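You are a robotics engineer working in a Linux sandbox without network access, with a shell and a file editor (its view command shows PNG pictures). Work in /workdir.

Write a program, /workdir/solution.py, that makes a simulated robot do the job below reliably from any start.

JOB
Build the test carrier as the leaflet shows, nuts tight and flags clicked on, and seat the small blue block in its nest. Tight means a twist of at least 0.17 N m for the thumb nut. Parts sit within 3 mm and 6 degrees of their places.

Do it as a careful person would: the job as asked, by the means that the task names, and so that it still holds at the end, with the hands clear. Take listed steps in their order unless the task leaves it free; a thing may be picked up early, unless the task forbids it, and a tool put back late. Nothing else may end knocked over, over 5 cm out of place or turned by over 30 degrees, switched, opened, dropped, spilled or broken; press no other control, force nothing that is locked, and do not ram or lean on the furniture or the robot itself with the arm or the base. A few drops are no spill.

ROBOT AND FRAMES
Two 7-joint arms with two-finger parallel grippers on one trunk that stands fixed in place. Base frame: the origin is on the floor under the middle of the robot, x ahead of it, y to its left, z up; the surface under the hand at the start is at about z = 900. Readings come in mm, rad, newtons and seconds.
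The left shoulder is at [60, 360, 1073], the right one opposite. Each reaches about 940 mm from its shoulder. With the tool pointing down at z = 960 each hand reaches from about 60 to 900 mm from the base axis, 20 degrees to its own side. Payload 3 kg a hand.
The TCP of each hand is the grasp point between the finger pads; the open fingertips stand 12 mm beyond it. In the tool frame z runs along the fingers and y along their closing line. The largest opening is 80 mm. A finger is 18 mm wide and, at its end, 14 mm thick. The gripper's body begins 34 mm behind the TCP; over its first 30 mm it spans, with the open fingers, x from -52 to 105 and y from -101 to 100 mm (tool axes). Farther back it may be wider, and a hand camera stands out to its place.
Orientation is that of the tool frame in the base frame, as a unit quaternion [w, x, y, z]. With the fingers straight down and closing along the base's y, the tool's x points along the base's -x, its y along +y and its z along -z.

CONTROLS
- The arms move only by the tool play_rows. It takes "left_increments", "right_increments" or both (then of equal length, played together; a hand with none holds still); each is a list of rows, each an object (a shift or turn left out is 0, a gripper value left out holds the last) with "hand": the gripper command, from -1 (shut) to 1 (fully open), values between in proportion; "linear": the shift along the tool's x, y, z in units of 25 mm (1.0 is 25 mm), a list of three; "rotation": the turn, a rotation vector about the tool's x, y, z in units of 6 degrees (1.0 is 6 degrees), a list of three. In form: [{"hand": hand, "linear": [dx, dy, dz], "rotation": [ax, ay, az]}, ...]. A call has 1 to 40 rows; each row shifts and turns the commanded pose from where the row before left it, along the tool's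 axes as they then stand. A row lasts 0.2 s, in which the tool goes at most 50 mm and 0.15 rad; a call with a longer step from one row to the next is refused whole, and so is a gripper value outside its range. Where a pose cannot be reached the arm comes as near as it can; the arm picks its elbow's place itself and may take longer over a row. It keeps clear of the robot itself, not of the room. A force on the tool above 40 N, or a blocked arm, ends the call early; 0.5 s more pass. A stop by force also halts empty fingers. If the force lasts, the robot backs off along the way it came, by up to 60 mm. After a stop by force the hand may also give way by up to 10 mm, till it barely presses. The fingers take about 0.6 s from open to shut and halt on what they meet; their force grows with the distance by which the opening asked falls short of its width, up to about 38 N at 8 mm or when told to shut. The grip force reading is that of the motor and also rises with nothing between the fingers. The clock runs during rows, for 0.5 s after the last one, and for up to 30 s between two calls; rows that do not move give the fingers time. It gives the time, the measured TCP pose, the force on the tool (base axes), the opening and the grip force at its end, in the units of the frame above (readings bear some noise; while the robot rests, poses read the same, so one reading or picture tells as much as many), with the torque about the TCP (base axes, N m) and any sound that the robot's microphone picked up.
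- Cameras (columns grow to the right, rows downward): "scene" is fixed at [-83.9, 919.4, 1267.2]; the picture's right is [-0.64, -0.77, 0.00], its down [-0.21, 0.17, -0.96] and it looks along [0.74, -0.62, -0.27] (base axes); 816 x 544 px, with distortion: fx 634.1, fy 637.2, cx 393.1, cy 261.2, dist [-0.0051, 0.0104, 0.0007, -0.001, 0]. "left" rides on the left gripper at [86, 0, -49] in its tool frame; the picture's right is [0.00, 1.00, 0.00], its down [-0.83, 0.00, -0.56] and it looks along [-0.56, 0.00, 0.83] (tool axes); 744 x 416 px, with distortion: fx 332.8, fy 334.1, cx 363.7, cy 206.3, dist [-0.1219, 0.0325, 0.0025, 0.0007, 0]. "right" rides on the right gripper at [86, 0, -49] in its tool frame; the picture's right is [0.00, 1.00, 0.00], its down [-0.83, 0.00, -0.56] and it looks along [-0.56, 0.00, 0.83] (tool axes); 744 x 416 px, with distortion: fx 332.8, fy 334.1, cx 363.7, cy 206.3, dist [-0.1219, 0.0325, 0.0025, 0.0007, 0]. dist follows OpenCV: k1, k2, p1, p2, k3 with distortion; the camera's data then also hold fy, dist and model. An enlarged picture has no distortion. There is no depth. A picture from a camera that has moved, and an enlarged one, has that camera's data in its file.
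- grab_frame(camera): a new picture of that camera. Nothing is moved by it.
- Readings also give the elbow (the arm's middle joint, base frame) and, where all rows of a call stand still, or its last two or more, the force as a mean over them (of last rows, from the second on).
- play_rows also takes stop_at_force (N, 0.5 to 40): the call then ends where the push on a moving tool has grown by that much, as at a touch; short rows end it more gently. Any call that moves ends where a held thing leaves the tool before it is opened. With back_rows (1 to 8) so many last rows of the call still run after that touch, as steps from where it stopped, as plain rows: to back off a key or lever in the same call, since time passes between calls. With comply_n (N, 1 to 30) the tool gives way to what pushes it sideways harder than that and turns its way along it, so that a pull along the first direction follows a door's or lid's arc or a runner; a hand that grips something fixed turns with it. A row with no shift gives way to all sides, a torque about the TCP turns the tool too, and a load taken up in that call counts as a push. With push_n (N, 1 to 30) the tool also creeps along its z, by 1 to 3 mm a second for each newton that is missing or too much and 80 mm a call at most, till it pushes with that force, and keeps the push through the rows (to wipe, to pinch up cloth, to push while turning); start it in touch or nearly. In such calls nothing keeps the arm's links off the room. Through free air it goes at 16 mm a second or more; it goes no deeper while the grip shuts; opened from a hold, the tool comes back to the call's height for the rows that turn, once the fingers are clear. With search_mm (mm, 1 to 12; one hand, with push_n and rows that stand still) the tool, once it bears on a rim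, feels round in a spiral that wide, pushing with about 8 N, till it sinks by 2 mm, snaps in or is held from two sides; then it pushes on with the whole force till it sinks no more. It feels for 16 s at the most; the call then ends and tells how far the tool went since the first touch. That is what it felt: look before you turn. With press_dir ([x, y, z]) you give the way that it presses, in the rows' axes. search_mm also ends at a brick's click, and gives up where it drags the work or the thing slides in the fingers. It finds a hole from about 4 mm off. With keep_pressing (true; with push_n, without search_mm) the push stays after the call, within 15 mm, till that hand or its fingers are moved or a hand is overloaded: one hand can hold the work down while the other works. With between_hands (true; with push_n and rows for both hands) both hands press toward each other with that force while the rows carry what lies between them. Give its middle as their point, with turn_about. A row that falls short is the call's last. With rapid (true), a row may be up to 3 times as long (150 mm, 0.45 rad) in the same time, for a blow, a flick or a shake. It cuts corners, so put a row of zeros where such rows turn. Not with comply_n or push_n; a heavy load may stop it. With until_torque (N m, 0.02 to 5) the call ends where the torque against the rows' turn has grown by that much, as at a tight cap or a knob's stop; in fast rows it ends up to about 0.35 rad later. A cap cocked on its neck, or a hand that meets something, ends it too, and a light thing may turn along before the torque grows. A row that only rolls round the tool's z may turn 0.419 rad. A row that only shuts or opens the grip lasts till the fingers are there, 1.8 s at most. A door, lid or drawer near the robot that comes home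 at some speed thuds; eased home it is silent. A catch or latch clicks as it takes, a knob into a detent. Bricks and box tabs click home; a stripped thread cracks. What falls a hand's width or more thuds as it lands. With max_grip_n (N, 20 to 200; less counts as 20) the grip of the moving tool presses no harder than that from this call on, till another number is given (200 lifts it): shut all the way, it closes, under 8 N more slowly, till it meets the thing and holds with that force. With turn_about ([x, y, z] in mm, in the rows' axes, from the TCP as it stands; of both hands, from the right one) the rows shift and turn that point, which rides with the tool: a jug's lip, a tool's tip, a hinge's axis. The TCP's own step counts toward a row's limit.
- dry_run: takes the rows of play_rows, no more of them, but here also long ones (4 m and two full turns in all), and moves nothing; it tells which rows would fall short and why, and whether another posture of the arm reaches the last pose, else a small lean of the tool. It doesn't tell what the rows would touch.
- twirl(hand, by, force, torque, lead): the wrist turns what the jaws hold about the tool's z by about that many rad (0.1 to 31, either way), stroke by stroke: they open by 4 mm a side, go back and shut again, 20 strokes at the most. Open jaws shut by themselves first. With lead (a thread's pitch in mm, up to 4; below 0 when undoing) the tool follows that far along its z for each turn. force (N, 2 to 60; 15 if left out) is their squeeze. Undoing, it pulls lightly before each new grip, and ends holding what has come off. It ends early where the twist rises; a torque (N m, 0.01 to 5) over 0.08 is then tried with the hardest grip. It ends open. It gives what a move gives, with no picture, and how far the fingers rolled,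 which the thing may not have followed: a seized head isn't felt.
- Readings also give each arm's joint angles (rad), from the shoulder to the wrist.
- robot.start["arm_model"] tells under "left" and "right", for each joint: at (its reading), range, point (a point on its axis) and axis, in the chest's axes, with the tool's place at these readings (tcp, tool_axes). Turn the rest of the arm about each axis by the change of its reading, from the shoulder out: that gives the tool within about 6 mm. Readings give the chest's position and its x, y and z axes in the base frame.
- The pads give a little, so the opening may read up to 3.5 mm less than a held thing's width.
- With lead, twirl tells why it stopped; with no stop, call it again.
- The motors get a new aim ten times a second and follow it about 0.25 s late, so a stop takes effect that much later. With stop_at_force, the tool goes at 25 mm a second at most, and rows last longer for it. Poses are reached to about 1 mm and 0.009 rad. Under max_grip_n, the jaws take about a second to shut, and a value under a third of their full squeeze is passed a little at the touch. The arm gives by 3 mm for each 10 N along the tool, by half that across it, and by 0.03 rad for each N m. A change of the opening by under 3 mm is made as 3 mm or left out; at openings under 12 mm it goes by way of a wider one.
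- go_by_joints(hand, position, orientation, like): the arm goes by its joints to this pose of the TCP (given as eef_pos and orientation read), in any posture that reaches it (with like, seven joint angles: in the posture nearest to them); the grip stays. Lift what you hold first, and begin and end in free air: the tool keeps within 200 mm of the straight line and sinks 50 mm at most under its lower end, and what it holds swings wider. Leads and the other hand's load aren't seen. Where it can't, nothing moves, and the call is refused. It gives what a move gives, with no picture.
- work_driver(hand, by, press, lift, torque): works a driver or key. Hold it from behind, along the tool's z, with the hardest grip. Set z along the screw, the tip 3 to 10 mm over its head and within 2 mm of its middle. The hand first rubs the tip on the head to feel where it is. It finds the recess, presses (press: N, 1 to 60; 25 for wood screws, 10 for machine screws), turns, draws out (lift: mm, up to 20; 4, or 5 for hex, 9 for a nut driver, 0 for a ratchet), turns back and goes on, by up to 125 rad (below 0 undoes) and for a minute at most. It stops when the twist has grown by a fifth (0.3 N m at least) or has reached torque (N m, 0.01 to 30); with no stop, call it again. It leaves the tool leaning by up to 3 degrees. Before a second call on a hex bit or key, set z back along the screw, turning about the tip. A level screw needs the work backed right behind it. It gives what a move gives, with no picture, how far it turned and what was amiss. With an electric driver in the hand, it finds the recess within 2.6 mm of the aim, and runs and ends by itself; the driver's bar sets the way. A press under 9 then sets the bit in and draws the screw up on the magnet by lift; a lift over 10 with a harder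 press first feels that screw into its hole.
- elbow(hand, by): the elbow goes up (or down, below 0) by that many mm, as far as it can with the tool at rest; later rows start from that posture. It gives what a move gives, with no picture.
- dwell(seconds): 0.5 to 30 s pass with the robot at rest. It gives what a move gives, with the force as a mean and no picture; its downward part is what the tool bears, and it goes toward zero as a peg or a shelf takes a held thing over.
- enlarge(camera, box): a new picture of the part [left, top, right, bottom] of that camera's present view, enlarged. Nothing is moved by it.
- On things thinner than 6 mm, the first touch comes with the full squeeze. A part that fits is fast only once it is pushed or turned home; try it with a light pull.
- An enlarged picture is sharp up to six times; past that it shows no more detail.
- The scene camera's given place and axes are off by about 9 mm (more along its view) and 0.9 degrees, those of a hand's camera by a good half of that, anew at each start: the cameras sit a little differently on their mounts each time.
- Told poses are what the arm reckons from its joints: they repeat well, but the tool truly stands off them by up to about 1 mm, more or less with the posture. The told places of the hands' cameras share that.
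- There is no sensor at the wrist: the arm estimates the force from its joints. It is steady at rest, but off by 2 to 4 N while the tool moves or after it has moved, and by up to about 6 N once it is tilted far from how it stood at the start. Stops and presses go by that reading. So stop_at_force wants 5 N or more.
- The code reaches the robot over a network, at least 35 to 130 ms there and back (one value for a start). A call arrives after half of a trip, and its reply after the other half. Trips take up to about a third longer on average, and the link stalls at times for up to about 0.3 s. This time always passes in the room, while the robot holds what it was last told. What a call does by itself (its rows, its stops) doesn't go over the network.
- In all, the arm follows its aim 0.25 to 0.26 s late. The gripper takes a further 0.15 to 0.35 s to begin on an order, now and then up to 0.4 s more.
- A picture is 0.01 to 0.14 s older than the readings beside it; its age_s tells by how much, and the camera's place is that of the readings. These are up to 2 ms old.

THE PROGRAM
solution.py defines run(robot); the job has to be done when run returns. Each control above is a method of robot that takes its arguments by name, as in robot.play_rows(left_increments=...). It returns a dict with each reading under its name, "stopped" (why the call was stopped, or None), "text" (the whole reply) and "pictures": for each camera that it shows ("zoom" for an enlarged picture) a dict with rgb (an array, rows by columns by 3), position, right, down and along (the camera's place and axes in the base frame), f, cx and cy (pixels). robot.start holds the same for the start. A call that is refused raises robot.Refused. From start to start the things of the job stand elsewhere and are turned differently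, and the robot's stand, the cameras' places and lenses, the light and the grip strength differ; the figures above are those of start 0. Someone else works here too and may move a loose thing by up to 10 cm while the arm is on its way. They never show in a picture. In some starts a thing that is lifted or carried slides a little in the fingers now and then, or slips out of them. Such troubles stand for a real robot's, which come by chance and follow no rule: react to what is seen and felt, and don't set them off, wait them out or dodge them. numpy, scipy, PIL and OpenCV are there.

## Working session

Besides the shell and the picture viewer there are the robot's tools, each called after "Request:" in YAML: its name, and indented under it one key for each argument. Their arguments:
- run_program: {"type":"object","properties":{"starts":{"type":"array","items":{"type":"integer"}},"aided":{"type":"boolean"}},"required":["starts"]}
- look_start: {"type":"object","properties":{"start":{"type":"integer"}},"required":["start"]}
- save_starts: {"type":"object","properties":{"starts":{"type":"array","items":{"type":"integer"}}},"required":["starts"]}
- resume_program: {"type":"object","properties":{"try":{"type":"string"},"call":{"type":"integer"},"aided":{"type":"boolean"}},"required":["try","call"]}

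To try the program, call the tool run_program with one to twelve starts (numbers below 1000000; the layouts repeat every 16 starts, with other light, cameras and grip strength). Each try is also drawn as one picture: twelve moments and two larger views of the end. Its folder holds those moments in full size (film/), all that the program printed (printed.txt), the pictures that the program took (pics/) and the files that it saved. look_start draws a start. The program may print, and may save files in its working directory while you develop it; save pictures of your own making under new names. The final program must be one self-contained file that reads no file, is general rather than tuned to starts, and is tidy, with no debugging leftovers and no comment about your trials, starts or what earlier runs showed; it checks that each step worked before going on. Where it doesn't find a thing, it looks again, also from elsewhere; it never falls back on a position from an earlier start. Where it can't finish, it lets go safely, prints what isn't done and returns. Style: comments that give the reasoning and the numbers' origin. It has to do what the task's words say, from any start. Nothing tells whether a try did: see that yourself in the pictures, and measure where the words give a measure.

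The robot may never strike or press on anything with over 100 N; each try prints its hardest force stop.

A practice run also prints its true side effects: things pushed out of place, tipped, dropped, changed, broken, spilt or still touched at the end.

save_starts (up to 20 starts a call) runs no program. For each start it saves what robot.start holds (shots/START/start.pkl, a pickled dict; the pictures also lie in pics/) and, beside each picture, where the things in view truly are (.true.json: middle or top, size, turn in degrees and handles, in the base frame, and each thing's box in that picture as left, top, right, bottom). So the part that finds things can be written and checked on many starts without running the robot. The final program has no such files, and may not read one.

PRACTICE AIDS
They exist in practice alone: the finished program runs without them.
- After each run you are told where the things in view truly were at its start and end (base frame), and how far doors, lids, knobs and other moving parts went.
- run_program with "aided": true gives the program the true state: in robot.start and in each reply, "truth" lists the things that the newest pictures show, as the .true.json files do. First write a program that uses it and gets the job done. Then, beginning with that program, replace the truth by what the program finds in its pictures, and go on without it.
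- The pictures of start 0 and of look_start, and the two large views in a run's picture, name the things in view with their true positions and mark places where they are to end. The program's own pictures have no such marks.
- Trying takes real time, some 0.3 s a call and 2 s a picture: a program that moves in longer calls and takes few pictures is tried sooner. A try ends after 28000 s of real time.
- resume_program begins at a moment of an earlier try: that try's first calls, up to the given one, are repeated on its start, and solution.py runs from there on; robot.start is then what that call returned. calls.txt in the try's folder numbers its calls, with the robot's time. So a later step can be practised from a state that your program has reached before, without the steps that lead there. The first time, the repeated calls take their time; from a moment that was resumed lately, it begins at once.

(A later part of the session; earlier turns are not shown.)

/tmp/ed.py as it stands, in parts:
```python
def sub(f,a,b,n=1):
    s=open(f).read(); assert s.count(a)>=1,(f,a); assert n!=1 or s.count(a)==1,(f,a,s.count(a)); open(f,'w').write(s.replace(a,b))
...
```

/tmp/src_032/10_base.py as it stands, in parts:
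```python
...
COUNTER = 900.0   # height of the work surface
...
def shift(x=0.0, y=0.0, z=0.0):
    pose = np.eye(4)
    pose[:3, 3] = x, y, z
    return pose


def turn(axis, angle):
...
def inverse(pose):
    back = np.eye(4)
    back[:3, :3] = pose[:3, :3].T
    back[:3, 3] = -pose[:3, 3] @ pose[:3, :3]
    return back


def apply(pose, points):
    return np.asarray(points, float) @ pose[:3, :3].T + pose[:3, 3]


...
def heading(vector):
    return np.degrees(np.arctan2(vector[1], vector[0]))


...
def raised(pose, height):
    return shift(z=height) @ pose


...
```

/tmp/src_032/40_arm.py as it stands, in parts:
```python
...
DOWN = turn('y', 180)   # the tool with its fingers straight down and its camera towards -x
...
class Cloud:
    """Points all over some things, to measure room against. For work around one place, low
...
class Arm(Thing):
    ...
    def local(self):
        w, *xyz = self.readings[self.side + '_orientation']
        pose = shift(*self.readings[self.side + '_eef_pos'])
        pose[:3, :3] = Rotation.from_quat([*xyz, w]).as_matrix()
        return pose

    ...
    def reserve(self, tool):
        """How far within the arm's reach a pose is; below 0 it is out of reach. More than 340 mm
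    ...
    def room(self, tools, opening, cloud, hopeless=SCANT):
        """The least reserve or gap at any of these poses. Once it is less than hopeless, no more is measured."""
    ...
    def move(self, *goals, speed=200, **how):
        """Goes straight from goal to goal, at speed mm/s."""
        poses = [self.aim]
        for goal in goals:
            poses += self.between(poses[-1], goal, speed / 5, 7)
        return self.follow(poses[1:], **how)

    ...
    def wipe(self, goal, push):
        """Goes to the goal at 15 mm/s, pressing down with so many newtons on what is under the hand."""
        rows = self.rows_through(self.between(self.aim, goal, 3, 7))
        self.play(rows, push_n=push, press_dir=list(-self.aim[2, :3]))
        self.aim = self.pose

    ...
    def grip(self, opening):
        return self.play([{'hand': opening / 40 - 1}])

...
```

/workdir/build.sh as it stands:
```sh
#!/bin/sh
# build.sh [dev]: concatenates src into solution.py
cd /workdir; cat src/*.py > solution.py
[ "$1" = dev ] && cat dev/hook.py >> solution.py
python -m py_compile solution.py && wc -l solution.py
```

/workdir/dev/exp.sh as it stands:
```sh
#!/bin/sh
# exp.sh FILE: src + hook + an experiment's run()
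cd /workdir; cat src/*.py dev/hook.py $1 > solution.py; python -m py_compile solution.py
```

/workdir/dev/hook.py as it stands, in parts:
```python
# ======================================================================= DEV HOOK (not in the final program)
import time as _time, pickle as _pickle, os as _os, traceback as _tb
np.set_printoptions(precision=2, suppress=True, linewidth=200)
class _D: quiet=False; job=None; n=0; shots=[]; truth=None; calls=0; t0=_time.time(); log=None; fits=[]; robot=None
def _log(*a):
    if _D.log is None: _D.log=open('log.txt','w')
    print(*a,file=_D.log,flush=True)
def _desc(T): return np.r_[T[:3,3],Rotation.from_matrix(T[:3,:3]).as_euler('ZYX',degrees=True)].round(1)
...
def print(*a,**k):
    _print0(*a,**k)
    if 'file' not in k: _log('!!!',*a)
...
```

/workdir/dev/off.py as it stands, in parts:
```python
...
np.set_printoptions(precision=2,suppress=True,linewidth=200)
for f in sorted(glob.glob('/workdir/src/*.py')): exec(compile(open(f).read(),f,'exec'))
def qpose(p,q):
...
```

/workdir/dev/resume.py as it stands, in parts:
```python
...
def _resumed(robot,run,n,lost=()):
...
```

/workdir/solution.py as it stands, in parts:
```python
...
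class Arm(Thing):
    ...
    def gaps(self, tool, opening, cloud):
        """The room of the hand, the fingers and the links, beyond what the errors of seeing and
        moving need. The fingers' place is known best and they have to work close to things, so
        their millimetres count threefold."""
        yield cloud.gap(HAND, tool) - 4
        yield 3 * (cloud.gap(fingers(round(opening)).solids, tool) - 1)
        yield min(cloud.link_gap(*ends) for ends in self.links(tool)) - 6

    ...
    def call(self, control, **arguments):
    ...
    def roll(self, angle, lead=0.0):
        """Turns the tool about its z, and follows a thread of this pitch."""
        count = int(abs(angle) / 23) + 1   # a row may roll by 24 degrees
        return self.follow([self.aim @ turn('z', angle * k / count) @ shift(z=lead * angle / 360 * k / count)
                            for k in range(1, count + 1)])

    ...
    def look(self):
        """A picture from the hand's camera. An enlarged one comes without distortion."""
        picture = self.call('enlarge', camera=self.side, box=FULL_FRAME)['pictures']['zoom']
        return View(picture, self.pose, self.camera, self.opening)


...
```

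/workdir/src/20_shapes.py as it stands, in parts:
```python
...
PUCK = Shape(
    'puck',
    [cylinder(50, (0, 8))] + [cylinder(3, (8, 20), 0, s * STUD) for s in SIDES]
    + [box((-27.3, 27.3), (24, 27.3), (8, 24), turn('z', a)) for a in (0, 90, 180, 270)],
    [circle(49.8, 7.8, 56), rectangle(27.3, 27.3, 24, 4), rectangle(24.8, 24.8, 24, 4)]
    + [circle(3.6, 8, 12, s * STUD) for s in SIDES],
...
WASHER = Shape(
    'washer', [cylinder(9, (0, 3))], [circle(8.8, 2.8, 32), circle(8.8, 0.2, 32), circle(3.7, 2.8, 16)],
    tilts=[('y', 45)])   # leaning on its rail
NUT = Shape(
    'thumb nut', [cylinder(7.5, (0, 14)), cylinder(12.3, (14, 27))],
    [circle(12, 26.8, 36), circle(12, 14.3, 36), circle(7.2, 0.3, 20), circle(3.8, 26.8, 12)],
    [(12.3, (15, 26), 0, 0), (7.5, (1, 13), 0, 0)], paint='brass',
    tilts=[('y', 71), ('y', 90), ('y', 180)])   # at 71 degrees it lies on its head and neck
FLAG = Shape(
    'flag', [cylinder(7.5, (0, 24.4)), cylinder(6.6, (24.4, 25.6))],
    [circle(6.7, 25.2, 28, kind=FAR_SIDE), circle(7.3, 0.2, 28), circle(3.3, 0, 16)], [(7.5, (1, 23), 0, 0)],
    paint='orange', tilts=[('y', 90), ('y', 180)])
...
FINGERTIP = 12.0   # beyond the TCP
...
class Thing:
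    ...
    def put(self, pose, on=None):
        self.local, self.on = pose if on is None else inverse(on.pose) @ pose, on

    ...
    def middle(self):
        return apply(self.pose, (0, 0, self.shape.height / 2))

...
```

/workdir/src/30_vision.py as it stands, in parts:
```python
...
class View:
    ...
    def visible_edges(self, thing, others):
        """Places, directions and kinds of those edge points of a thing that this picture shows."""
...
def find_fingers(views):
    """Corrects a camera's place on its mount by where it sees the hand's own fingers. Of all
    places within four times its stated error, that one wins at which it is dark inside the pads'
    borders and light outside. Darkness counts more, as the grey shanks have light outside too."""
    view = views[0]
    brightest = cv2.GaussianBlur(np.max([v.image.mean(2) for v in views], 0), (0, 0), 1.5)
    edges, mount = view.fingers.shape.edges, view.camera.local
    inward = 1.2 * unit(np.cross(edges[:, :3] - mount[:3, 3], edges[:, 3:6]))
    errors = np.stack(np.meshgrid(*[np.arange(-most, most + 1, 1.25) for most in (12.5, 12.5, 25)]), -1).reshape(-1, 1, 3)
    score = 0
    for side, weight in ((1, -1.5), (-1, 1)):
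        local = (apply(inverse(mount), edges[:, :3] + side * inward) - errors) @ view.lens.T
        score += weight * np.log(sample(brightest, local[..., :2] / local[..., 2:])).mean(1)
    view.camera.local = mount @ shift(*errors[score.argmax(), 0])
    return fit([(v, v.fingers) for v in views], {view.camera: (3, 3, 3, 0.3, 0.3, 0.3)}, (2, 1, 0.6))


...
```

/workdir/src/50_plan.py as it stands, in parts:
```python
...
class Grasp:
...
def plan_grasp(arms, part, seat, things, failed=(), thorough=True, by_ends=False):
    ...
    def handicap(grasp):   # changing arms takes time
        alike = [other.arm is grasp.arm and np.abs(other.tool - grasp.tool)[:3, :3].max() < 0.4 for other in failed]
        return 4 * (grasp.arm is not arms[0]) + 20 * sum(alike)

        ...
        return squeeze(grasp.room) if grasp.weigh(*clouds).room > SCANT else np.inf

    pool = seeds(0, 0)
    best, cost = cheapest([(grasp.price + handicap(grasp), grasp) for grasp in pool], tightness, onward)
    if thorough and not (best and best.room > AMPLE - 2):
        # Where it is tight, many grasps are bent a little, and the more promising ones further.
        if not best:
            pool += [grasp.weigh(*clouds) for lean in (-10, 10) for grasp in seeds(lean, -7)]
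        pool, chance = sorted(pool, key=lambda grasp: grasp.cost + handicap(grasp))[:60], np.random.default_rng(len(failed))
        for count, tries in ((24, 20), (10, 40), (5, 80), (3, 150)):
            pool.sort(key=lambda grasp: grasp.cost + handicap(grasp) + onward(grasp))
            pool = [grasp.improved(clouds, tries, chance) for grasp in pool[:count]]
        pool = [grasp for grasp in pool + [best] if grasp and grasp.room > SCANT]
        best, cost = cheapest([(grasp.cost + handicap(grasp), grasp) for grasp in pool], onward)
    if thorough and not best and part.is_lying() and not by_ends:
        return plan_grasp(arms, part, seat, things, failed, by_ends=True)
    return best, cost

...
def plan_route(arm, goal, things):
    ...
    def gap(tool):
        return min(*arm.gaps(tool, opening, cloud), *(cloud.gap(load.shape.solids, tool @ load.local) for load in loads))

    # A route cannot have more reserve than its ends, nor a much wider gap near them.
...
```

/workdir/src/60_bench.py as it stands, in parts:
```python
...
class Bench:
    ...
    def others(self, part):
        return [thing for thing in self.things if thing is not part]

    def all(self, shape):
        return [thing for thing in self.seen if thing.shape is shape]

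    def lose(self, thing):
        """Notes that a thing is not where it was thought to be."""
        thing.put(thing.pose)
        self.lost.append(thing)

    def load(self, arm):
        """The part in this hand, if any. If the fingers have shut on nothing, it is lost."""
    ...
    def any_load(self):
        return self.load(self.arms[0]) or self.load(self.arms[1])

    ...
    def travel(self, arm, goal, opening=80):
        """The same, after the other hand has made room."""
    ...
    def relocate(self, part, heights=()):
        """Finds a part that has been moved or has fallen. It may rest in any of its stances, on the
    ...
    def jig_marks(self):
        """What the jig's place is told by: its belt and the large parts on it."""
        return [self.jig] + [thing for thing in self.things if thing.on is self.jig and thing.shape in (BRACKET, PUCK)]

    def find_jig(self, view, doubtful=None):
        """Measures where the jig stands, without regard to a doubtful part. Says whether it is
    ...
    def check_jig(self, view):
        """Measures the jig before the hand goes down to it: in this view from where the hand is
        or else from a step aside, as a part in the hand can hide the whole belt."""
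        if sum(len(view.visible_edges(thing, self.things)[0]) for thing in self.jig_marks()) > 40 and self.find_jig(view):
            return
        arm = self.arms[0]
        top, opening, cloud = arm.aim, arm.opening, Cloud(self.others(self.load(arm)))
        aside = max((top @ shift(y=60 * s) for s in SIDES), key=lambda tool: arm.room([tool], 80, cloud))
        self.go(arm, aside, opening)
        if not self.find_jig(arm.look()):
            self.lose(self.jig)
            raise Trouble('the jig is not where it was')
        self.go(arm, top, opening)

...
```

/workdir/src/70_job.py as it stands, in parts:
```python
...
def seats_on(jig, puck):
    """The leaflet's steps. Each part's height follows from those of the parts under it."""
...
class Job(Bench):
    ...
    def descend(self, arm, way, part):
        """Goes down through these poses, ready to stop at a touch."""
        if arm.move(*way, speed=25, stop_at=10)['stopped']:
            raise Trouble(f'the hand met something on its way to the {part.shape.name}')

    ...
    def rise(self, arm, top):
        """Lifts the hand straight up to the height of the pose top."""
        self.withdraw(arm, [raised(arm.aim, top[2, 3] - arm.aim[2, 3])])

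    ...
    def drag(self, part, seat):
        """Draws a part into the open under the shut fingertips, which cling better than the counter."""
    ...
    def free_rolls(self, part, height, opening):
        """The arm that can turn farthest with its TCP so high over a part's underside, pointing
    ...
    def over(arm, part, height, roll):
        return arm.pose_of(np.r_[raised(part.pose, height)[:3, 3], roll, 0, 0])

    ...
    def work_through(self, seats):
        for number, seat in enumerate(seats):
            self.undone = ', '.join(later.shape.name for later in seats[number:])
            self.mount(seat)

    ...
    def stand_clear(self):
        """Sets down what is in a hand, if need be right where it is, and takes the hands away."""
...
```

```bash
cd /workdir; grep "!!!\|^>\|found\|grasp \|hold" runs/033_start1046/log.txt | cut -c1-200
cat > /tmp/x2.py <<'E'
def run(robot):
    job=_resumed(robot,'032_start1049',45); part=job.any_load(); arm=part.on; puck,=job.all(PUCK); seats=seats_on(job.jig,puck)
    try:
        # lay the washer by the jig's side, then push it against the wall
        jig=job.jig.pose; spot=jig@shift(15,90,0)
        tool=shift(*spot[:2,3],COUNTER)@turn('z',heading(jig[:,1])+180)@DOWN; tool=raised(tool,14)
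        if arm.reserve(tool)<0: tool=tool@turn('z',180)
        job.travel(arm,raised(tool,100)); arm.move(raised(tool,0),speed=40,stop_at=10); arm.grip(30); job.rise(arm,raised(tool,100)); job.lose(part); job.relocate(part)
        away=heading(jig[:,1]); local=apply(inverse(jig),part.middle())
        touch=shift(*part.middle()[:2],903)@turn('z',away)@shift(7)@turn('y',36)@DOWN@shift(8,0,-FINGERTIP)
        arms=[a for a in job.arms if a.reserve(touch)>0]; arm=arms[0]; _log('touch',desc_:=_desc(touch),local)
        job.travel(arm,raised(touch,100),2); arm.move(raised(touch,10),speed=40,stop_at=10); arm.move(raised(touch,-5),speed=8,stop_at=5)
        arm.wipe(shift(*(-(local[1]-60)*jig[:3,1]))@arm.aim,7); job.rise(arm,raised(touch,100)); job.lose(part)
        part.put(shift(*(-(local[1]-60)*jig[:3,1]))@part.pose)
        _log('!!! PRACTICE SET UP')
        job.work_through([s for s in seats if s.shape is WASHER][:1])
    except Exception: print(_tb.format_exc())
E
(cat dev/resume.py /tmp/x2.py) > /tmp/x2f.py; dev/exp.sh /tmp/x2f.py
```

```text
> relocate spacer [258 real, 1 cpu]
> search [258 real, 1 cpu]
    found spacer [588.9 -10.  909.  -15.6  90.    0. ] truth [([604.0, 115.0, 937.0], -21.0, 0), ([597.0, -12.0, 909.0], 75.0, 90)]
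> pick spacer [305 real, 17 cpu]
> choose_grasp spacer [305 real, 17 cpu]
    grasp left yaw 270 bends [4.7 0.  0.  0.  0.  0.  0. ] room 3.0 cost 11.8
    hold v8 0.94 moved [-0.44  0.01 -0.18  0.17  0.13  0.13] [ 589.    -9.9 1009.2   81.2   89.5   95.8] ERR [0.7 0.1 0.2] yaw 0.0 truetilt 90
> place spacer [366 real, 33 cpu]
> set_aside spacer [366 real, 33 cpu]
> relocate spacer [408 real, 35 cpu]
> search [408 real, 35 cpu]
    found spacer [682.1  -2.4 909.  -86.   90.    0. ] truth [([604.0, 115.0, 937.0], -21.0, 0), ([683.0, -10.0, 909.0], -176.0, 90)]
> pick spacer [454 real, 51 cpu]
> choose_grasp spacer [454 real, 51 cpu]
    grasp right yaw 180 bends [ 4.   0.   0.  -0.3  0.   0.   0. ] room 7.1 cost 1.7
    hold v17 0.98 moved [-0.12 -0.06  0.73  0.16 -1.27 -0.13] [ 682.    -3.2 1009.1   79.    88.5  165. ] ERR [ 0.6 -0.2 -0.1] yaw 0.0 truetilt 90
> place spacer [495 real, 54 cpu]
> set_aside spacer [495 real, 54 cpu]
> relocate spacer [525 real, 55 cpu]
> search [525 real, 55 cpu]
    found spacer [ 778.5 -204.1  900.     0.     0.    -0. ] truth [([604.0, 115.0, 937.0], -21.0, 0), ([779.0, -204.0, 908.0], 33.0, 180)]
> pick spacer [549 real, 59 cpu]
> choose_grasp spacer [549 real, 59 cpu]
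    grasp right yaw 60 bends [0 0 0 0 0 0 0] room 10.5 cost 0.0
    hold v23 0.93 moved [ 0.3  -0.03  0.15  0.1   0.71 -0.  ] [ 778.3 -204.5 1000.5    0.1   -0.    -0.8] ERR [ 0.3 -0.4 -0.5] yaw 0.0 truetilt 180
> place spacer [573 real, 59 cpu]
    hold v24 0.93 moved [ 0.22 -0.04 -0.06 -0.4  -1.46 -0.  ] [ 583.5   37.9 1000.7   29.4   -0.3    1.3] ERR [ 0.5 -0.3 -0.3] yaw -0.0 truetilt 179
> ease_past spacer [586 real, 59 cpu]
> inspect spacer [612 real, 59 cpu]
```

Request:
resume_program:
  try: "032_start1049"
  call: 161
  aided: true

```text
start 1049: the program ran to its end; ended at 604 s after 66 calls; force stops 0; side effects: none; picture: runs/034_start1049/film.png
truly, at the start (base frame, mm): belt jig middle [475.0, 48.0, 935.0], turned 87.0 degrees; belt bracket middle [526.0, 176.0, 915.0], turned -9.0 degrees; carrier puck middle [450.0, -112.0, 912.0], turned 1.0 degrees; spacer middle [617.0, -235.0, 908.0], turned -54.0 degrees; washer middle [368.0, 125.0, 914.0], turned -84.0 degrees; spacer middle [529.0, -222.0, 908.0], turned 70.0 degrees; washer middle [373.0, 71.0, 914.0], turned -84.0 degrees; small block middle [744.0, -105.0, 922.0], turned -88.0 degrees; thumb nut middle [526.0, -307.0, 913.0], turned -75.0 degrees; sensor flag middle [595.0, -28.0, 913.0], turned 24.0 degrees; thumb nut middle [394.0, -193.0, 913.0], turned -99.0 degrees; sensor flag middle [581.0, -178.0, 913.0], turned 133.0 degrees; sugar syrup pump middle [872.0, 150.0, 1115.0], slid to -0.0 (shut 0.0, open 13.0); lid middle [910.0, 290.0, 1159.0], turned -80.0 degrees; plastic cup middle [650.0, 170.0, 938.0], turned -90.0 degrees; spirit measure middle [660.0, 280.0, 944.0], turned -90.0 degrees
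truly, at the end (base frame, mm): belt jig middle [475.0, 48.0, 935.0], turned 87.0 degrees; belt bracket middle [475.0, 48.0, 926.0], turned 87.0 degrees; carrier puck middle [475.0, 48.0, 957.0], turned 87.0 degrees; washer middle [370.0, 125.0, 914.0], turned -84.0 degrees; washer middle [477.0, 88.0, 955.0], turned 64.0 degrees; small block middle [744.0, -105.0, 922.0], turned -88.0 degrees; thumb nut middle [526.0, -307.0, 913.0], turned -75.0 degrees; sensor flag middle [595.0, -28.0, 913.0], turned 24.0 degrees; thumb nut middle [394.0, -193.0, 913.0], turned -99.0 degrees; sensor flag middle [581.0, -178.0, 913.0], turned 133.0 degrees; parts rest middle [526.0, 176.0, 906.0], turned -9.0 degrees; parts rest middle [370.0, 98.0, 906.0], turned 6.0 degrees; plastic cup middle [660.0, 50.0, 938.0], turned -90.0 degrees; plastic cup middle [650.0, 170.0, 938.0], turned -90.0 degrees; spirit measure middle [660.0, 280.0, 944.0], turned -90.0 degrees; main switch middle [341.0, 0.0, 770.0], turned to 0.0 degrees (shut 0.0, open 90.0)
truly, parts that move: sugar syrup pump slides from 0 (shut) to 13 (open) mm: -0 at the start, -0 to -0 on the way, -0 at the end; first lane key slides from 0 (shut) to 5 (open) mm: -0 at the start, -0 to -0 on the way, -0 at the end; main switch turns from 0 (shut) to 90 (open) degrees: 0 at the start, 0 to 0 on the way, 0 at the end
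Setback: the washer is not where it was.
Setback: there is less room at the washer than it seemed.
Setback: the washer is not where it was.
```

```bash
cd /workdir; grep "!!!\|^>\|found\|grasp \|hold\|touch\|recheck\|stopped" runs/034_start1049/log.txt | cut -c1-220; sed -n 1,12p runs/034_start1049/log.txt | cut -c1-200
```

```text
  #2 t358 r play_ n13 stop10 [ 386.5   68.4  925.3 -100.7    0.1   -0.1] F [1.9, 1.8, 0.0] w 16.5 J [0.1, 0.3, 0.8] sw 59 (7s) head pan, tilt: [-0.08, 0.777] | stopped in row 13 (right hand): the force on the tool change
> relocate washer [472 real, 1 cpu]
> search [472 real, 1 cpu]
    recheck v0 jig 0.7; bottles 0.0; bracket rest 0.9; washer rail 0.5; washer 0.1;
    found washer [389.1  68.  900.    0.    0.   -0. ] truth [([368.0, 125.0, 914.0], -84.0, 0), ([389.0, 68.0, 904.0], 148.0, 15)]
touch [381.5  68.5 917.4  -3.2 -36.  180. ] [15.   87.17  1.24]
  #13 t387 r play_ n10 stop5 [382.9  68.3 921.8  78.9  36.3   0.1] F [-0.7, 1.3, 2.7] w 1.1 J [-0.0, 0.3, 1.1] sw 89 (3s) head pan, tilt: [-0.08, 0.777] | stopped in row 6 (right hand): the force on the tool changed by a
!!! PRACTICE SET UP
> relocate washer [511 real, 9 cpu]
> search [511 real, 9 cpu]
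    recheck v3 jig 0.4; bottles 0.0; bracket rest 0.8; washer rail 0.4; washer 1.5;
    found washer [389.5  68.4 900.    0.    0.   -0. ] truth [([370.0, 125.0, 914.0], -84.0, 0), ([390.0, 68.0, 904.0], 147.0, 14)]
> pick washer [526 real, 14 cpu]
> choose_grasp washer [526 real, 14 cpu]
    grasp right yaw 0 bends [ 2.6  8.  -2.6  0.   0.   0.   0. ] room -0.3 cost 23.6
    recheck v6 jig 0.7; bottles 0.0; bracket rest 0.9; washer rail 0.3; washer 1.1; washer MISSING; ERR [-0.5  0.4 -2.5] yaw -0.0 truetilt 14
!!! Setback: the washer is not where it was.
> relocate washer [582 real, 46 cpu]
> search [582 real, 46 cpu]
    recheck v7 jig 0.1; bottles 0.0; bracket rest 0.3; washer rail 0.2; washer 1.0;
    found washer [389.9  68.3 900.    0.    0.   -0. ] truth [([370.0, 125.0, 914.0], -84.0, 0), ([390.0, 68.0, 904.0], 147.0, 14)]
> pick washer [599 real, 52 cpu]
> choose_grasp washer [599 real, 52 cpu]
    grasp left yaw 165 bends [-4.   2.7  5.7  0.   0.   0.5  0. ] room -1.0 cost 34.9
    recheck v10 jig 0.0; bottles 0.0; bracket rest 0.4; washer rail 1.3; washer 1.1; washer 1.6; ERR [-1.6 -0.2 -2.5] yaw -0.0 truetilt 14
!!! Setback: there is less room at the washer than it seemed.
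> pick washer [674 real, 90 cpu]
> choose_grasp washer [674 real, 90 cpu]
    grasp right yaw 0 bends [ 4.   7.8 -2.8 -0.4  0.   0.6  0. ] room -0.8 cost 30.5
    recheck v11 jig 0.3; bottles 0.0; bracket rest 0.7; washer rail 1.0; washer 0.3; washer MISSING; ERR [-1.6 -0.2 -2.5] yaw -0.0 truetilt 14
!!! Setback: the washer is not where it was.
> relocate washer [747 real, 130 cpu]
> search [747 real, 130 cpu]
    recheck v12 jig 0.5; bottles 0.0; bracket rest 0.5; washer rail 0.0; washer 0.8;
    found washer [390.2  68.2 903.   -0.    0.   -0. ] truth [([370.0, 125.0, 914.0], -84.0, 0), ([390.0, 68.0, 904.0], 147.0, 14)]
> pick washer [780 real, 137 cpu]
> choose_grasp washer [780 real, 137 cpu]
    grasp right yaw 180 bends [ 0  0 24  0  0  0  0] room 0.6 cost 24.7
    recheck v15 jig 0.3; bottles 0.0; bracket rest 0.9; washer rail 0.7; washer 0.7; washer 0.5; ERR [ 0.3 -0.3  0.5] yaw -0.0 truetilt 14
  #53 t584 r play_ n7 stop5 [389.4  68.  915.   82.6  24.   -0.3] F [0.5, 1.1, 0.3] w 33.1 J [-0.1, 0.3, 1.0] sw 96 (1s) head pan, tilt: [-0.08, 0.777] | stopped in row 5 (right hand): the force on the tool changed by as
    hold v17 0.98 moved [  0.73  -0.08   0.46  -0.04 -12.39   0.08] [ 390.3   68.4 1000.5    0.    11.9    0.2] ERR [ 0.6  0.4 -0.1] yaw -0.0 truetilt 14
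> place washer [834 real, 153 cpu]
    hold v18 0.90 moved [-0.61 -0.02  0.48  0.19  0.76  0.13] [476.2  87.5 998.7 -78.2  -0.9  -0.1] ERR [ 0.2 -0.5 -0.8] yaw 0.0 truetilt 2
> inspect washer [851 real, 153 cpu]
  #1 t354 r play_ n20 [ 386.7   68.2 1014.1 -100.8    0.2   -0. ] F [0.0, 0.5, -0.2] w 16.5 J [0.1, 0.1, 0.8] sw 13 (9s) head pan, tilt: [-0.08, 0.777]
  #2 t358 r play_ n13 stop10 [ 386.5   68.4  925.3 -100.7    0.1   -0.1] F [1.9, 1.8, 0.0] w 16.5 J [0.1, 0.3, 0.8] sw 59 (7s) head pan, tilt: [-0.08, 0.777] | stopped in row 13 (right hand): the forc
  #3 t359 r play_ n1 hand30 [ 386.5   68.4  925.2 -100.7    0.2   -0.1] F [2.2, 1.7, -0.6] w 29.6 J [0.1, 0.3, 0.8] sw 58 (2s) head pan, tilt: [-0.08, 0.777]
  #4 t364 r play_ n18 stop15 [ 386.7   68.  1013.6 -100.7    0.2   -0.1] F [1.0, 1.0, -1.1] w 29.6 J [0.1, 0.1, 0.9] sw 13 (4s) head pan, tilt: [-0.08, 0.777]
> relocate washer [472 real, 1 cpu]
> search [472 real, 1 cpu]
  #5 t365 r play_ n5 hand80 [ 376.6   69.3 1110.3  -98.8   19.5    0.1] F [3.8, 0.5, -0.6] w 80.0 J [0.0, 0.1, 0.9] sw 16 (1s) head pan, tilt: [-0.08, 0.777]
  #6 look 0 right
  #7 t368 r play_ n11 hand80 [ 380.5   60.8 1109.2  -37.4   20.1    0.3] F [2.2, 1.8, 0.2] w 80.0 J [0.1, 0.2, 1.0] sw 49 (2s) head pan, tilt: [-0.08, 0.777]
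  #8 look 1 right
  #9 t371 r play_ n13 hand80 [ 391.6   60.8 1110.1   38.    20.1    0.1] F [0.5, 1.1, 1.3] w 80.0 J [-0.0, -0.0, 1.1] sw 6 (3s) head pan, tilt: [-0.08, 0.777]
  #10 look 2 right
```

```bash
cd /workdir; cat > /tmp/x2.py <<'E'
def run(robot):
    job=_resumed(robot,'032_start1049',45); part=job.any_load(); arm=part.on; puck,=job.all(PUCK); seats=seats_on(job.jig,puck)
    try:
        jig=job.jig.pose; spot=jig@shift(-125,5,0)
        tool=shift(*spot[:2,3],COUNTER)@turn('z',heading(jig[:,0])+180)@turn('y',20)@DOWN; tool=raised(tool,14)
        if arm.room([tool],30,Cloud(job.others(part)))<0: tool=raised(shift(*spot[:2,3],COUNTER)@turn('z',heading(jig[:,0]))@DOWN,14)
        job.travel(arm,raised(tool,100)); arm.move(raised(tool,0),speed=40,stop_at=10); arm.grip(30); job.rise(arm,raised(tool,100)); job.lose(part); job.relocate(part)
        away=heading(-jig[:,0]); local=apply(inverse(jig),part.middle())
        touch=shift(*part.middle()[:2],903)@turn('z',away)@shift(7)@turn('y',36)@DOWN@shift(8,0,-FINGERTIP)
        arm=max(job.arms,key=lambda a:a.room([touch],2,Cloud(job.others(part)))); _log('touch',_desc(touch),local,arm.room([touch],2,Cloud(job.others(part))))
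        job.travel(arm,raised(touch,100),2); arm.move(raised(touch,10),speed=40,stop_at=10); arm.move(raised(touch,-5),speed=8,stop_at=5)
        way=shift(*((-85.5-local[0])*jig[:3,0]))
        arm.wipe(way@arm.aim,7); job.rise(arm,raised(touch,100)); job.lose(part); part.put(way@part.pose)
        _log('!!! PRACTICE SET UP',_desc(part.pose))
        job.work_through([s for s in seats if s.shape is WASHER][:1])
        for p in (job.all(FLAG)[0],job.all(NUT)[0]):
            _log('!!! drag',p.shape.name,_desc(p.pose)); _log(job.drag(p,None),_desc(p.pose)); job.relocate(p)
    except Exception: print(_tb.format_exc())
E
(cat dev/resume.py /tmp/x2.py) > /tmp/x2f.py; dev/exp.sh /tmp/x2f.py
```

```text
(no output)
```

Request:
resume_program:
  try: "032_start1049"
  call: 161
  aided: true

```text
start 1049: the program ran to its end; ended at 529 s after 71 calls; force stops 0; side effects: none; picture: runs/035_start1049/film.png
truly, at the start (base frame, mm): belt jig middle [475.0, 48.0, 935.0], turned 87.0 degrees; belt bracket middle [526.0, 176.0, 915.0], turned -9.0 degrees; carrier puck middle [450.0, -112.0, 912.0], turned 1.0 degrees; spacer middle [617.0, -235.0, 908.0], turned -54.0 degrees; washer middle [368.0, 125.0, 914.0], turned -84.0 degrees; spacer middle [529.0, -222.0, 908.0], turned 70.0 degrees; washer middle [373.0, 71.0, 914.0], turned -84.0 degrees; small block middle [744.0, -105.0, 922.0], turned -88.0 degrees; thumb nut middle [526.0, -307.0, 913.0], turned -75.0 degrees; sensor flag middle [595.0, -28.0, 913.0], turned 24.0 degrees; thumb nut middle [394.0, -193.0, 913.0], turned -99.0 degrees; sensor flag middle [581.0, -178.0, 913.0], turned 133.0 degrees; sugar syrup pump middle [872.0, 150.0, 1115.0], slid to -0.0 (shut 0.0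, open 13.0); lid middle [910.0, 290.0, 1159.0], turned -80.0 degrees; plastic cup middle [650.0, 170.0, 938.0], turned -90.0 degrees; spirit measure middle [660.0, 280.0, 944.0], turned -90.0 degrees
truly, at the end (base frame, mm): belt jig middle [475.0, 48.0, 935.0], turned 87.0 degrees; belt bracket middle [475.0, 48.0, 926.0], turned 87.0 degrees; carrier puck middle [475.0, 48.0, 957.0], turned 87.0 degrees; washer middle [477.0, 87.0, 955.0], turned -108.0 degrees; spacer middle [477.0, 88.0, 937.0], turned 83.0 degrees; washer middle [469.0, -45.0, 901.0], turned -119.0 degrees; small block middle [744.0, -105.0, 922.0], turned -88.0 degrees; thumb nut middle [526.0, -307.0, 913.0], turned -75.0 degrees; sensor flag middle [565.0, -29.0, 913.0], turned 24.0 degrees; thumb nut middle [420.0, -195.0, 911.0], turned -98.0 degrees; sensor flag middle [581.0, -178.0, 913.0], turned 133.0 degrees; parts rest middle [370.0, 98.0, 906.0], turned 6.0 degrees; main switch middle [341.0, 0.0, 770.0], turned to 0.0 degrees (shut 0.0, open 90.0); plastic cup middle [660.0, 50.0, 938.0], turned -90.0 degrees; first lane key middle [353.0, -388.0, 775.0], slid to -0.0 (shut 0.0, open 5.0); parts rest middle [526.0, 176.0, 906.0], turned -9.0 degrees
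truly, parts that move: sugar syrup pump slides from 0 (shut) to 13 (open) mm: -0 at the start, -0 to -0 on the way, -0 at the end; main switch turns from 0 (shut) to 90 (open) degrees: 0 at the start, 0 to 0 on the way, 0 at the end; first lane key slides from 0 (shut) to 5 (open) mm: -0 at the start, -0 to -0 on the way, -0 at the end
solution.py:558: UserWarning: Gimbal lock detected. Setting third angle to zero since it is not possible to uniquely determine all angles.
  match = fit([(view, thing) for view in views], freedom, (reach, reach * 0.6, reach * 0.35), others)
```

```bash
cd /workdir; grep "!!!\|^>\|found\|grasp \|hold\|touch\|stopped\|^True" runs/035_start1049/log.txt | cut -c1-200
```

```text
> relocate washer [16 real, 1 cpu]
> search [16 real, 1 cpu]
    found washer [466.2 -76.7 900.   -0.   -0.   -0. ] truth [([368.0, 125.0, 914.0], -84.0, 0), ([466.0, -76.0, 901.0], -119.0, 0)]
touch [465.8 -84.3 917.4  86.8 -36.  180. ] [-125.24    2.07    1.24] 4.765650970186016
  #14 t391 l play_ n10 stop5 [465.3 -84.3 918.1  -0.9  36.1  -0.3] F [-0.7, 0.9, 3.8] w 1.1 J [0.4, 0.8, 0.7] sw 102 (3s) head pan, tilt: [-0.08, 0.777] | stopped in row 8 (left hand): the force on th
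!!! PRACTICE SET UP [468.4 -37.1 900.   -0.   -0.   -0. ]
> relocate washer [58 real, 6 cpu]
> search [58 real, 6 cpu]
    found washer [468.8 -44.7 900.   -0.   -0.    0. ] truth [([368.0, 125.0, 914.0], -84.0, 0), ([469.0, -45.0, 901.0], -119.0, 0)]
> pick washer [72 real, 11 cpu]
> choose_grasp washer [72 real, 11 cpu]
    grasp left yaw 195 bends [0 0 0 0 0 0 0] room 7.6 cost 1.2
    hold v8 0.96 moved [-0.33  0.03 -0.33 -0.2   1.16 -0.21] [367.5 125.8 999.8  95.7  -0.7   0.1] ERR [-0.5  0.8 -0.7] yaw 0.0 truetilt 1
> place washer [96 real, 12 cpu]
    hold v9 0.98 moved [ 0.06 -0.02 -0.02  0.89  0.47 -0.01] [ 477.    88.6 1000.1   72.1   -0.4    1.1] ERR [ 0.1  0.5 -0.4] yaw 0.0 truetilt 1
> inspect washer [111 real, 12 cpu]
!!! drag flag [594.9 -28.4 900.   -0.   -0.   -0. ]
> drag flag [112 real, 12 cpu]
  #45 t454 l play_ n10 stop5 [595.1 -28.8 938.1  -8.9  -0.2  -0.2] F [-0.6, 0.2, 4.5] w 1.5 J [0.3, 0.5, 0.4] sw 44 (2s) head pan, tilt: [-0.08, 0.777] | stopped in row 10 (left hand): the force on th
True [554.9 -28.4 900.   -0.   -0.   -0. ]
> relocate flag [134 real, 18 cpu]
> search [134 real, 18 cpu]
    found flag [564.8 -29.1 900.    0.   -0.   -0. ] truth [([565.0, -29.0, 913.0], 24.0, 0), ([581.0, -178.0, 913.0], 133.0, 0)]
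!!! drag thumb nut [ 394.7 -192.9  900.    -0.    -0.     0. ]
> drag thumb nut [154 real, 26 cpu]
  #57 t490 l play_ n10 stop5 [ 394.4 -192.7  939.2   73.9   -0.1    0. ] F [-0.5, -2.1, 2.1] w 1.5 J [0.7, 0.5, 0.4] sw 39 (3s) head pan, tilt: [-0.08, 0.777] | stopped in row 10 (left hand): the forc
True [ 474.7 -192.9  900.    -0.    -0.     0. ]
> relocate thumb nut [178 real, 28 cpu]
> search [178 real, 28 cpu]
    found thumb nut [ 407.6 -193.5  907.1   -9.2   71.    -0. ] truth [([526.0, -307.0, 913.0], -75.0, 0), ([420.0, -195.0, 911.0], -98.0, 72)]
```

```bash
cd /workdir; grep -h "twirl" runs/032_*/log.txt | sed 's/.*sw [0-9]* //' | cut -c1-330 | sed 's/head pan[^|]*|//' | head -30
```

```text
(86s) fingers rolled: 2.286 | strokes: 4 | stopped: the twist at the wrist rose to the torque asked for
(72s) fingers rolled: 1.92 | strokes: 3 | stopped: the twist at the wrist rose to the torque asked for
(116s) fingers rolled: 6.161 | strokes: 4 | stopped: the twist at the wrist rose to the torque asked for
(160s) fingers rolled: 7.662 | strokes: 5 | stopped: the twist at the wrist rose to the torque asked for
(126s) fingers rolled: 3.089 | strokes: 4 | stopped: the twist at the wrist rose to the torque asked for
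(125s) fingers rolled: 2.932 | strokes: 4 | stopped: the twist at the wrist rose to the torque asked for
(98s) fingers rolled: 2.356 | strokes: 3 | stopped: the twist at the wrist rose to the torque asked for
(238s) fingers rolled: 6.859 | strokes: 6 | stopped: the twist at the wrist rose to the torque asked for
(102s) fingers rolled: 2.461 | strokes: 3 | stopped: the twist at the wrist rose to the torque asked for
(128s) fingers rolled: 1.92 | strokes: 4 | stopped: the twist at the wrist rose to the torque asked for
(104s) fingers rolled: 2.391 | strokes: 3 | stopped: the twist at the wrist rose to the torque asked for
(116s) fingers rolled: 2.67 | strokes: 4 | stopped: the twist at the wrist rose to the torque asked for
(170s) fingers rolled: 6.318 | strokes: 4 | stopped: the twist at the wrist rose to the torque asked for
(162s) fingers rolled: 2.461 | strokes: 4 | stopped: the twist at the wrist rose to the torque asked for
(204s)  fingers rolled: 5.899 | strokes: 6 | stopped: the twist at the wrist rose to the torque asked for
(83s)  fingers rolled: 2.286 | strokes: 3 | stopped: the twist at the wrist rose to the torque asked for
(105s) fingers rolled: 2.304 | strokes: 4 | stopped: the twist at the wrist rose to the torque asked for
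(75s) fingers rolled: 2.217 | strokes: 3 | stopped: the twist at the wrist rose to the torque asked for
(94s) fingers rolled: 1.885 | strokes: 4 | stopped: the twist at the wrist rose to the torque asked for
(100s) fingers rolled: 2.286 | strokes: 4 | stopped: the twist at the wrist rose to the torque asked for
(91s) fingers rolled: 3.107 | strokes: 4 | stopped: the twist at the wrist rose to the torque asked for
(166s) fingers rolled: 7.522 | strokes: 5 | stopped: the twist at the wrist rose to the torque asked for
```

```bash
cd /workdir; awk 'length>120{print FILENAME": "FNR": "length}' src/*.py; python -m pyflakes src/*.py 2>/dev/null | head -3; ./build.sh; python - <<'E'
import ast,re
s=open('/workdir/solution.py').read(); t=ast.parse(s)
names=set()
for n in ast.walk(t):
    if isinstance(n,(ast.FunctionDef,ast.ClassDef)): names.add(n.name)
    if isinstance(n,ast.Name) and isinstance(n.ctx,ast.Store): names.add(n.id)
    if isinstance(n,ast.Attribute) and isinstance(n.ctx,ast.Store): names.add(n.attr)
    if isinstance(n,ast.alias): names.add((n.asname or n.name))
print([n for n in names if len(re.findall(r'\b%s\b'%n,s))<2])
E
```

```text
src/30_vision.py: 179: 122
src/50_plan.py: 219: 124
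src/50_plan.py: 335: 121
src/60_bench.py: 233: 122
2090 solution.py
[]
```

```bash
cd /workdir; export OMP_NUM_THREADS=1 OPENBLAS_NUM_THREADS=1; sed -n 179p src/30_vision.py; sed -n '219p;335p' src/50_plan.py; sed -n 233p src/60_bench.py; cat > /tmp/e7.py <<'E'
exec(open('/tmp/ed.py').read())
sub(V,'''    errors = np.stack(np.meshgrid(*[np.arange(-most, most + 1, 1.25) for most in (12.5, 12.5, 25)]), -1).reshape(-1, 1, 3)
    score = 0
''','''    ticks = [np.arange(-most, most + 1, 1.25) for most in (12.5, 12.5, 25)]
    errors, score = np.stack(np.meshgrid(*ticks), -1).reshape(-1, 1, 3), 0
''')
sub(P,'''        pool, chance = sorted(pool, key=lambda grasp: grasp.cost + handicap(grasp))[:60], np.random.default_rng(len(failed))
''','''        pool = sorted(pool, key=lambda grasp: grasp.cost + handicap(grasp))[:60]
        chance = np.random.default_rng(len(failed))
''')
sub(P,'''        return min(*arm.gaps(tool, opening, cloud), *(cloud.gap(load.shape.solids, tool @ load.local) for load in loads))
''','''        of_loads = [cloud.gap(load.shape.solids, tool @ load.local) for load in loads]
        return min(*arm.gaps(tool, opening, cloud), *of_loads)
''')
sub(B,'''        if sum(len(view.visible_edges(thing, self.things)[0]) for thing in self.jig_marks()) > 40 and self.find_jig(view):
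''','''        shown = sum(len(view.visible_edges(thing, self.things)[0]) for thing in self.jig_marks())
        if shown > 40 and self.find_jig(view):
''')
# one place for the blank lines between the sections
import glob
for f in sorted(glob.glob('/workdir/src/*.py')):
    s=open(f).read().strip('\n'); open(f,'w').write(s+('\n' if f.endswith('70_job.py') else '\n\n\n'))
E
python /tmp/e7.py; cat > dev/torque.py <<'E'
# ---- dev only: after the job, measure what twist the nuts withstand
_run1=run
def run(robot):
    _run1(robot); job=_D.job
    if len(job.fastened)<4: return
    try:
        for nut in job.all(NUT):
            arm,first,last=job.free_rolls(nut,28,33); top=job.over(arm,nut,28+50,first); job.travel(arm,top,33)
            def yaw():
                v=arm.look(); return min((t for t in v.truth if t['name']=='thumb nut'),key=lambda t:np.linalg.norm(t['centre']-nut.middle()))['yaw']
            def tz(): return np.mean([arm.call('dwell',seconds=1)[arm.side+'_wrist_torque'][2] for _ in range(3)])
            y0=yaw(); job.descend(arm,[job.over(arm,nut,28,first)],nut); t0=tz(); arm.grip(25-5.2); F=arm.readings[arm.side+'_finger_force']; T=[]
            for k in range(4): arm.roll(4); T.append(tz()-t0)
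            arm.grip(33); job.rise(arm,top); print('TORQUE TEST grip',F,'twist',np.round(T,2),'nut yaw',y0,'->',yaw())
        job.stand_clear()
    except Exception: print(_tb.format_exc())
E
cat src/*.py dev/hook.py dev/torque.py > solution.py; sed -i 's/^import time as _time/import warnings as _w; _w.filterwarnings("ignore",message="Gimbal")\nimport time as _time/' dev/hook.py; cat src/*.py dev/hook.py dev/torque.py > solution.py; python -m py_compile solution.py; rm -rf /tmp/src_036; cp -r src /tmp/src_036
```

```text
    errors = np.stack(np.meshgrid(*[np.arange(-most, most + 1, 1.25) for most in (12.5, 12.5, 25)]), -1).reshape(-1, 1, 3)
        pool, chance = sorted(pool, key=lambda grasp: grasp.cost + handicap(grasp))[:60], np.random.default_rng(len(failed))
        return min(*arm.gaps(tool, opening, cloud), *(cloud.gap(load.shape.solids, tool @ load.local) for load in loads))
        if sum(len(view.visible_edges(thing, self.things)[0]) for thing in self.jig_marks()) > 40 and self.find_jig(view):
```

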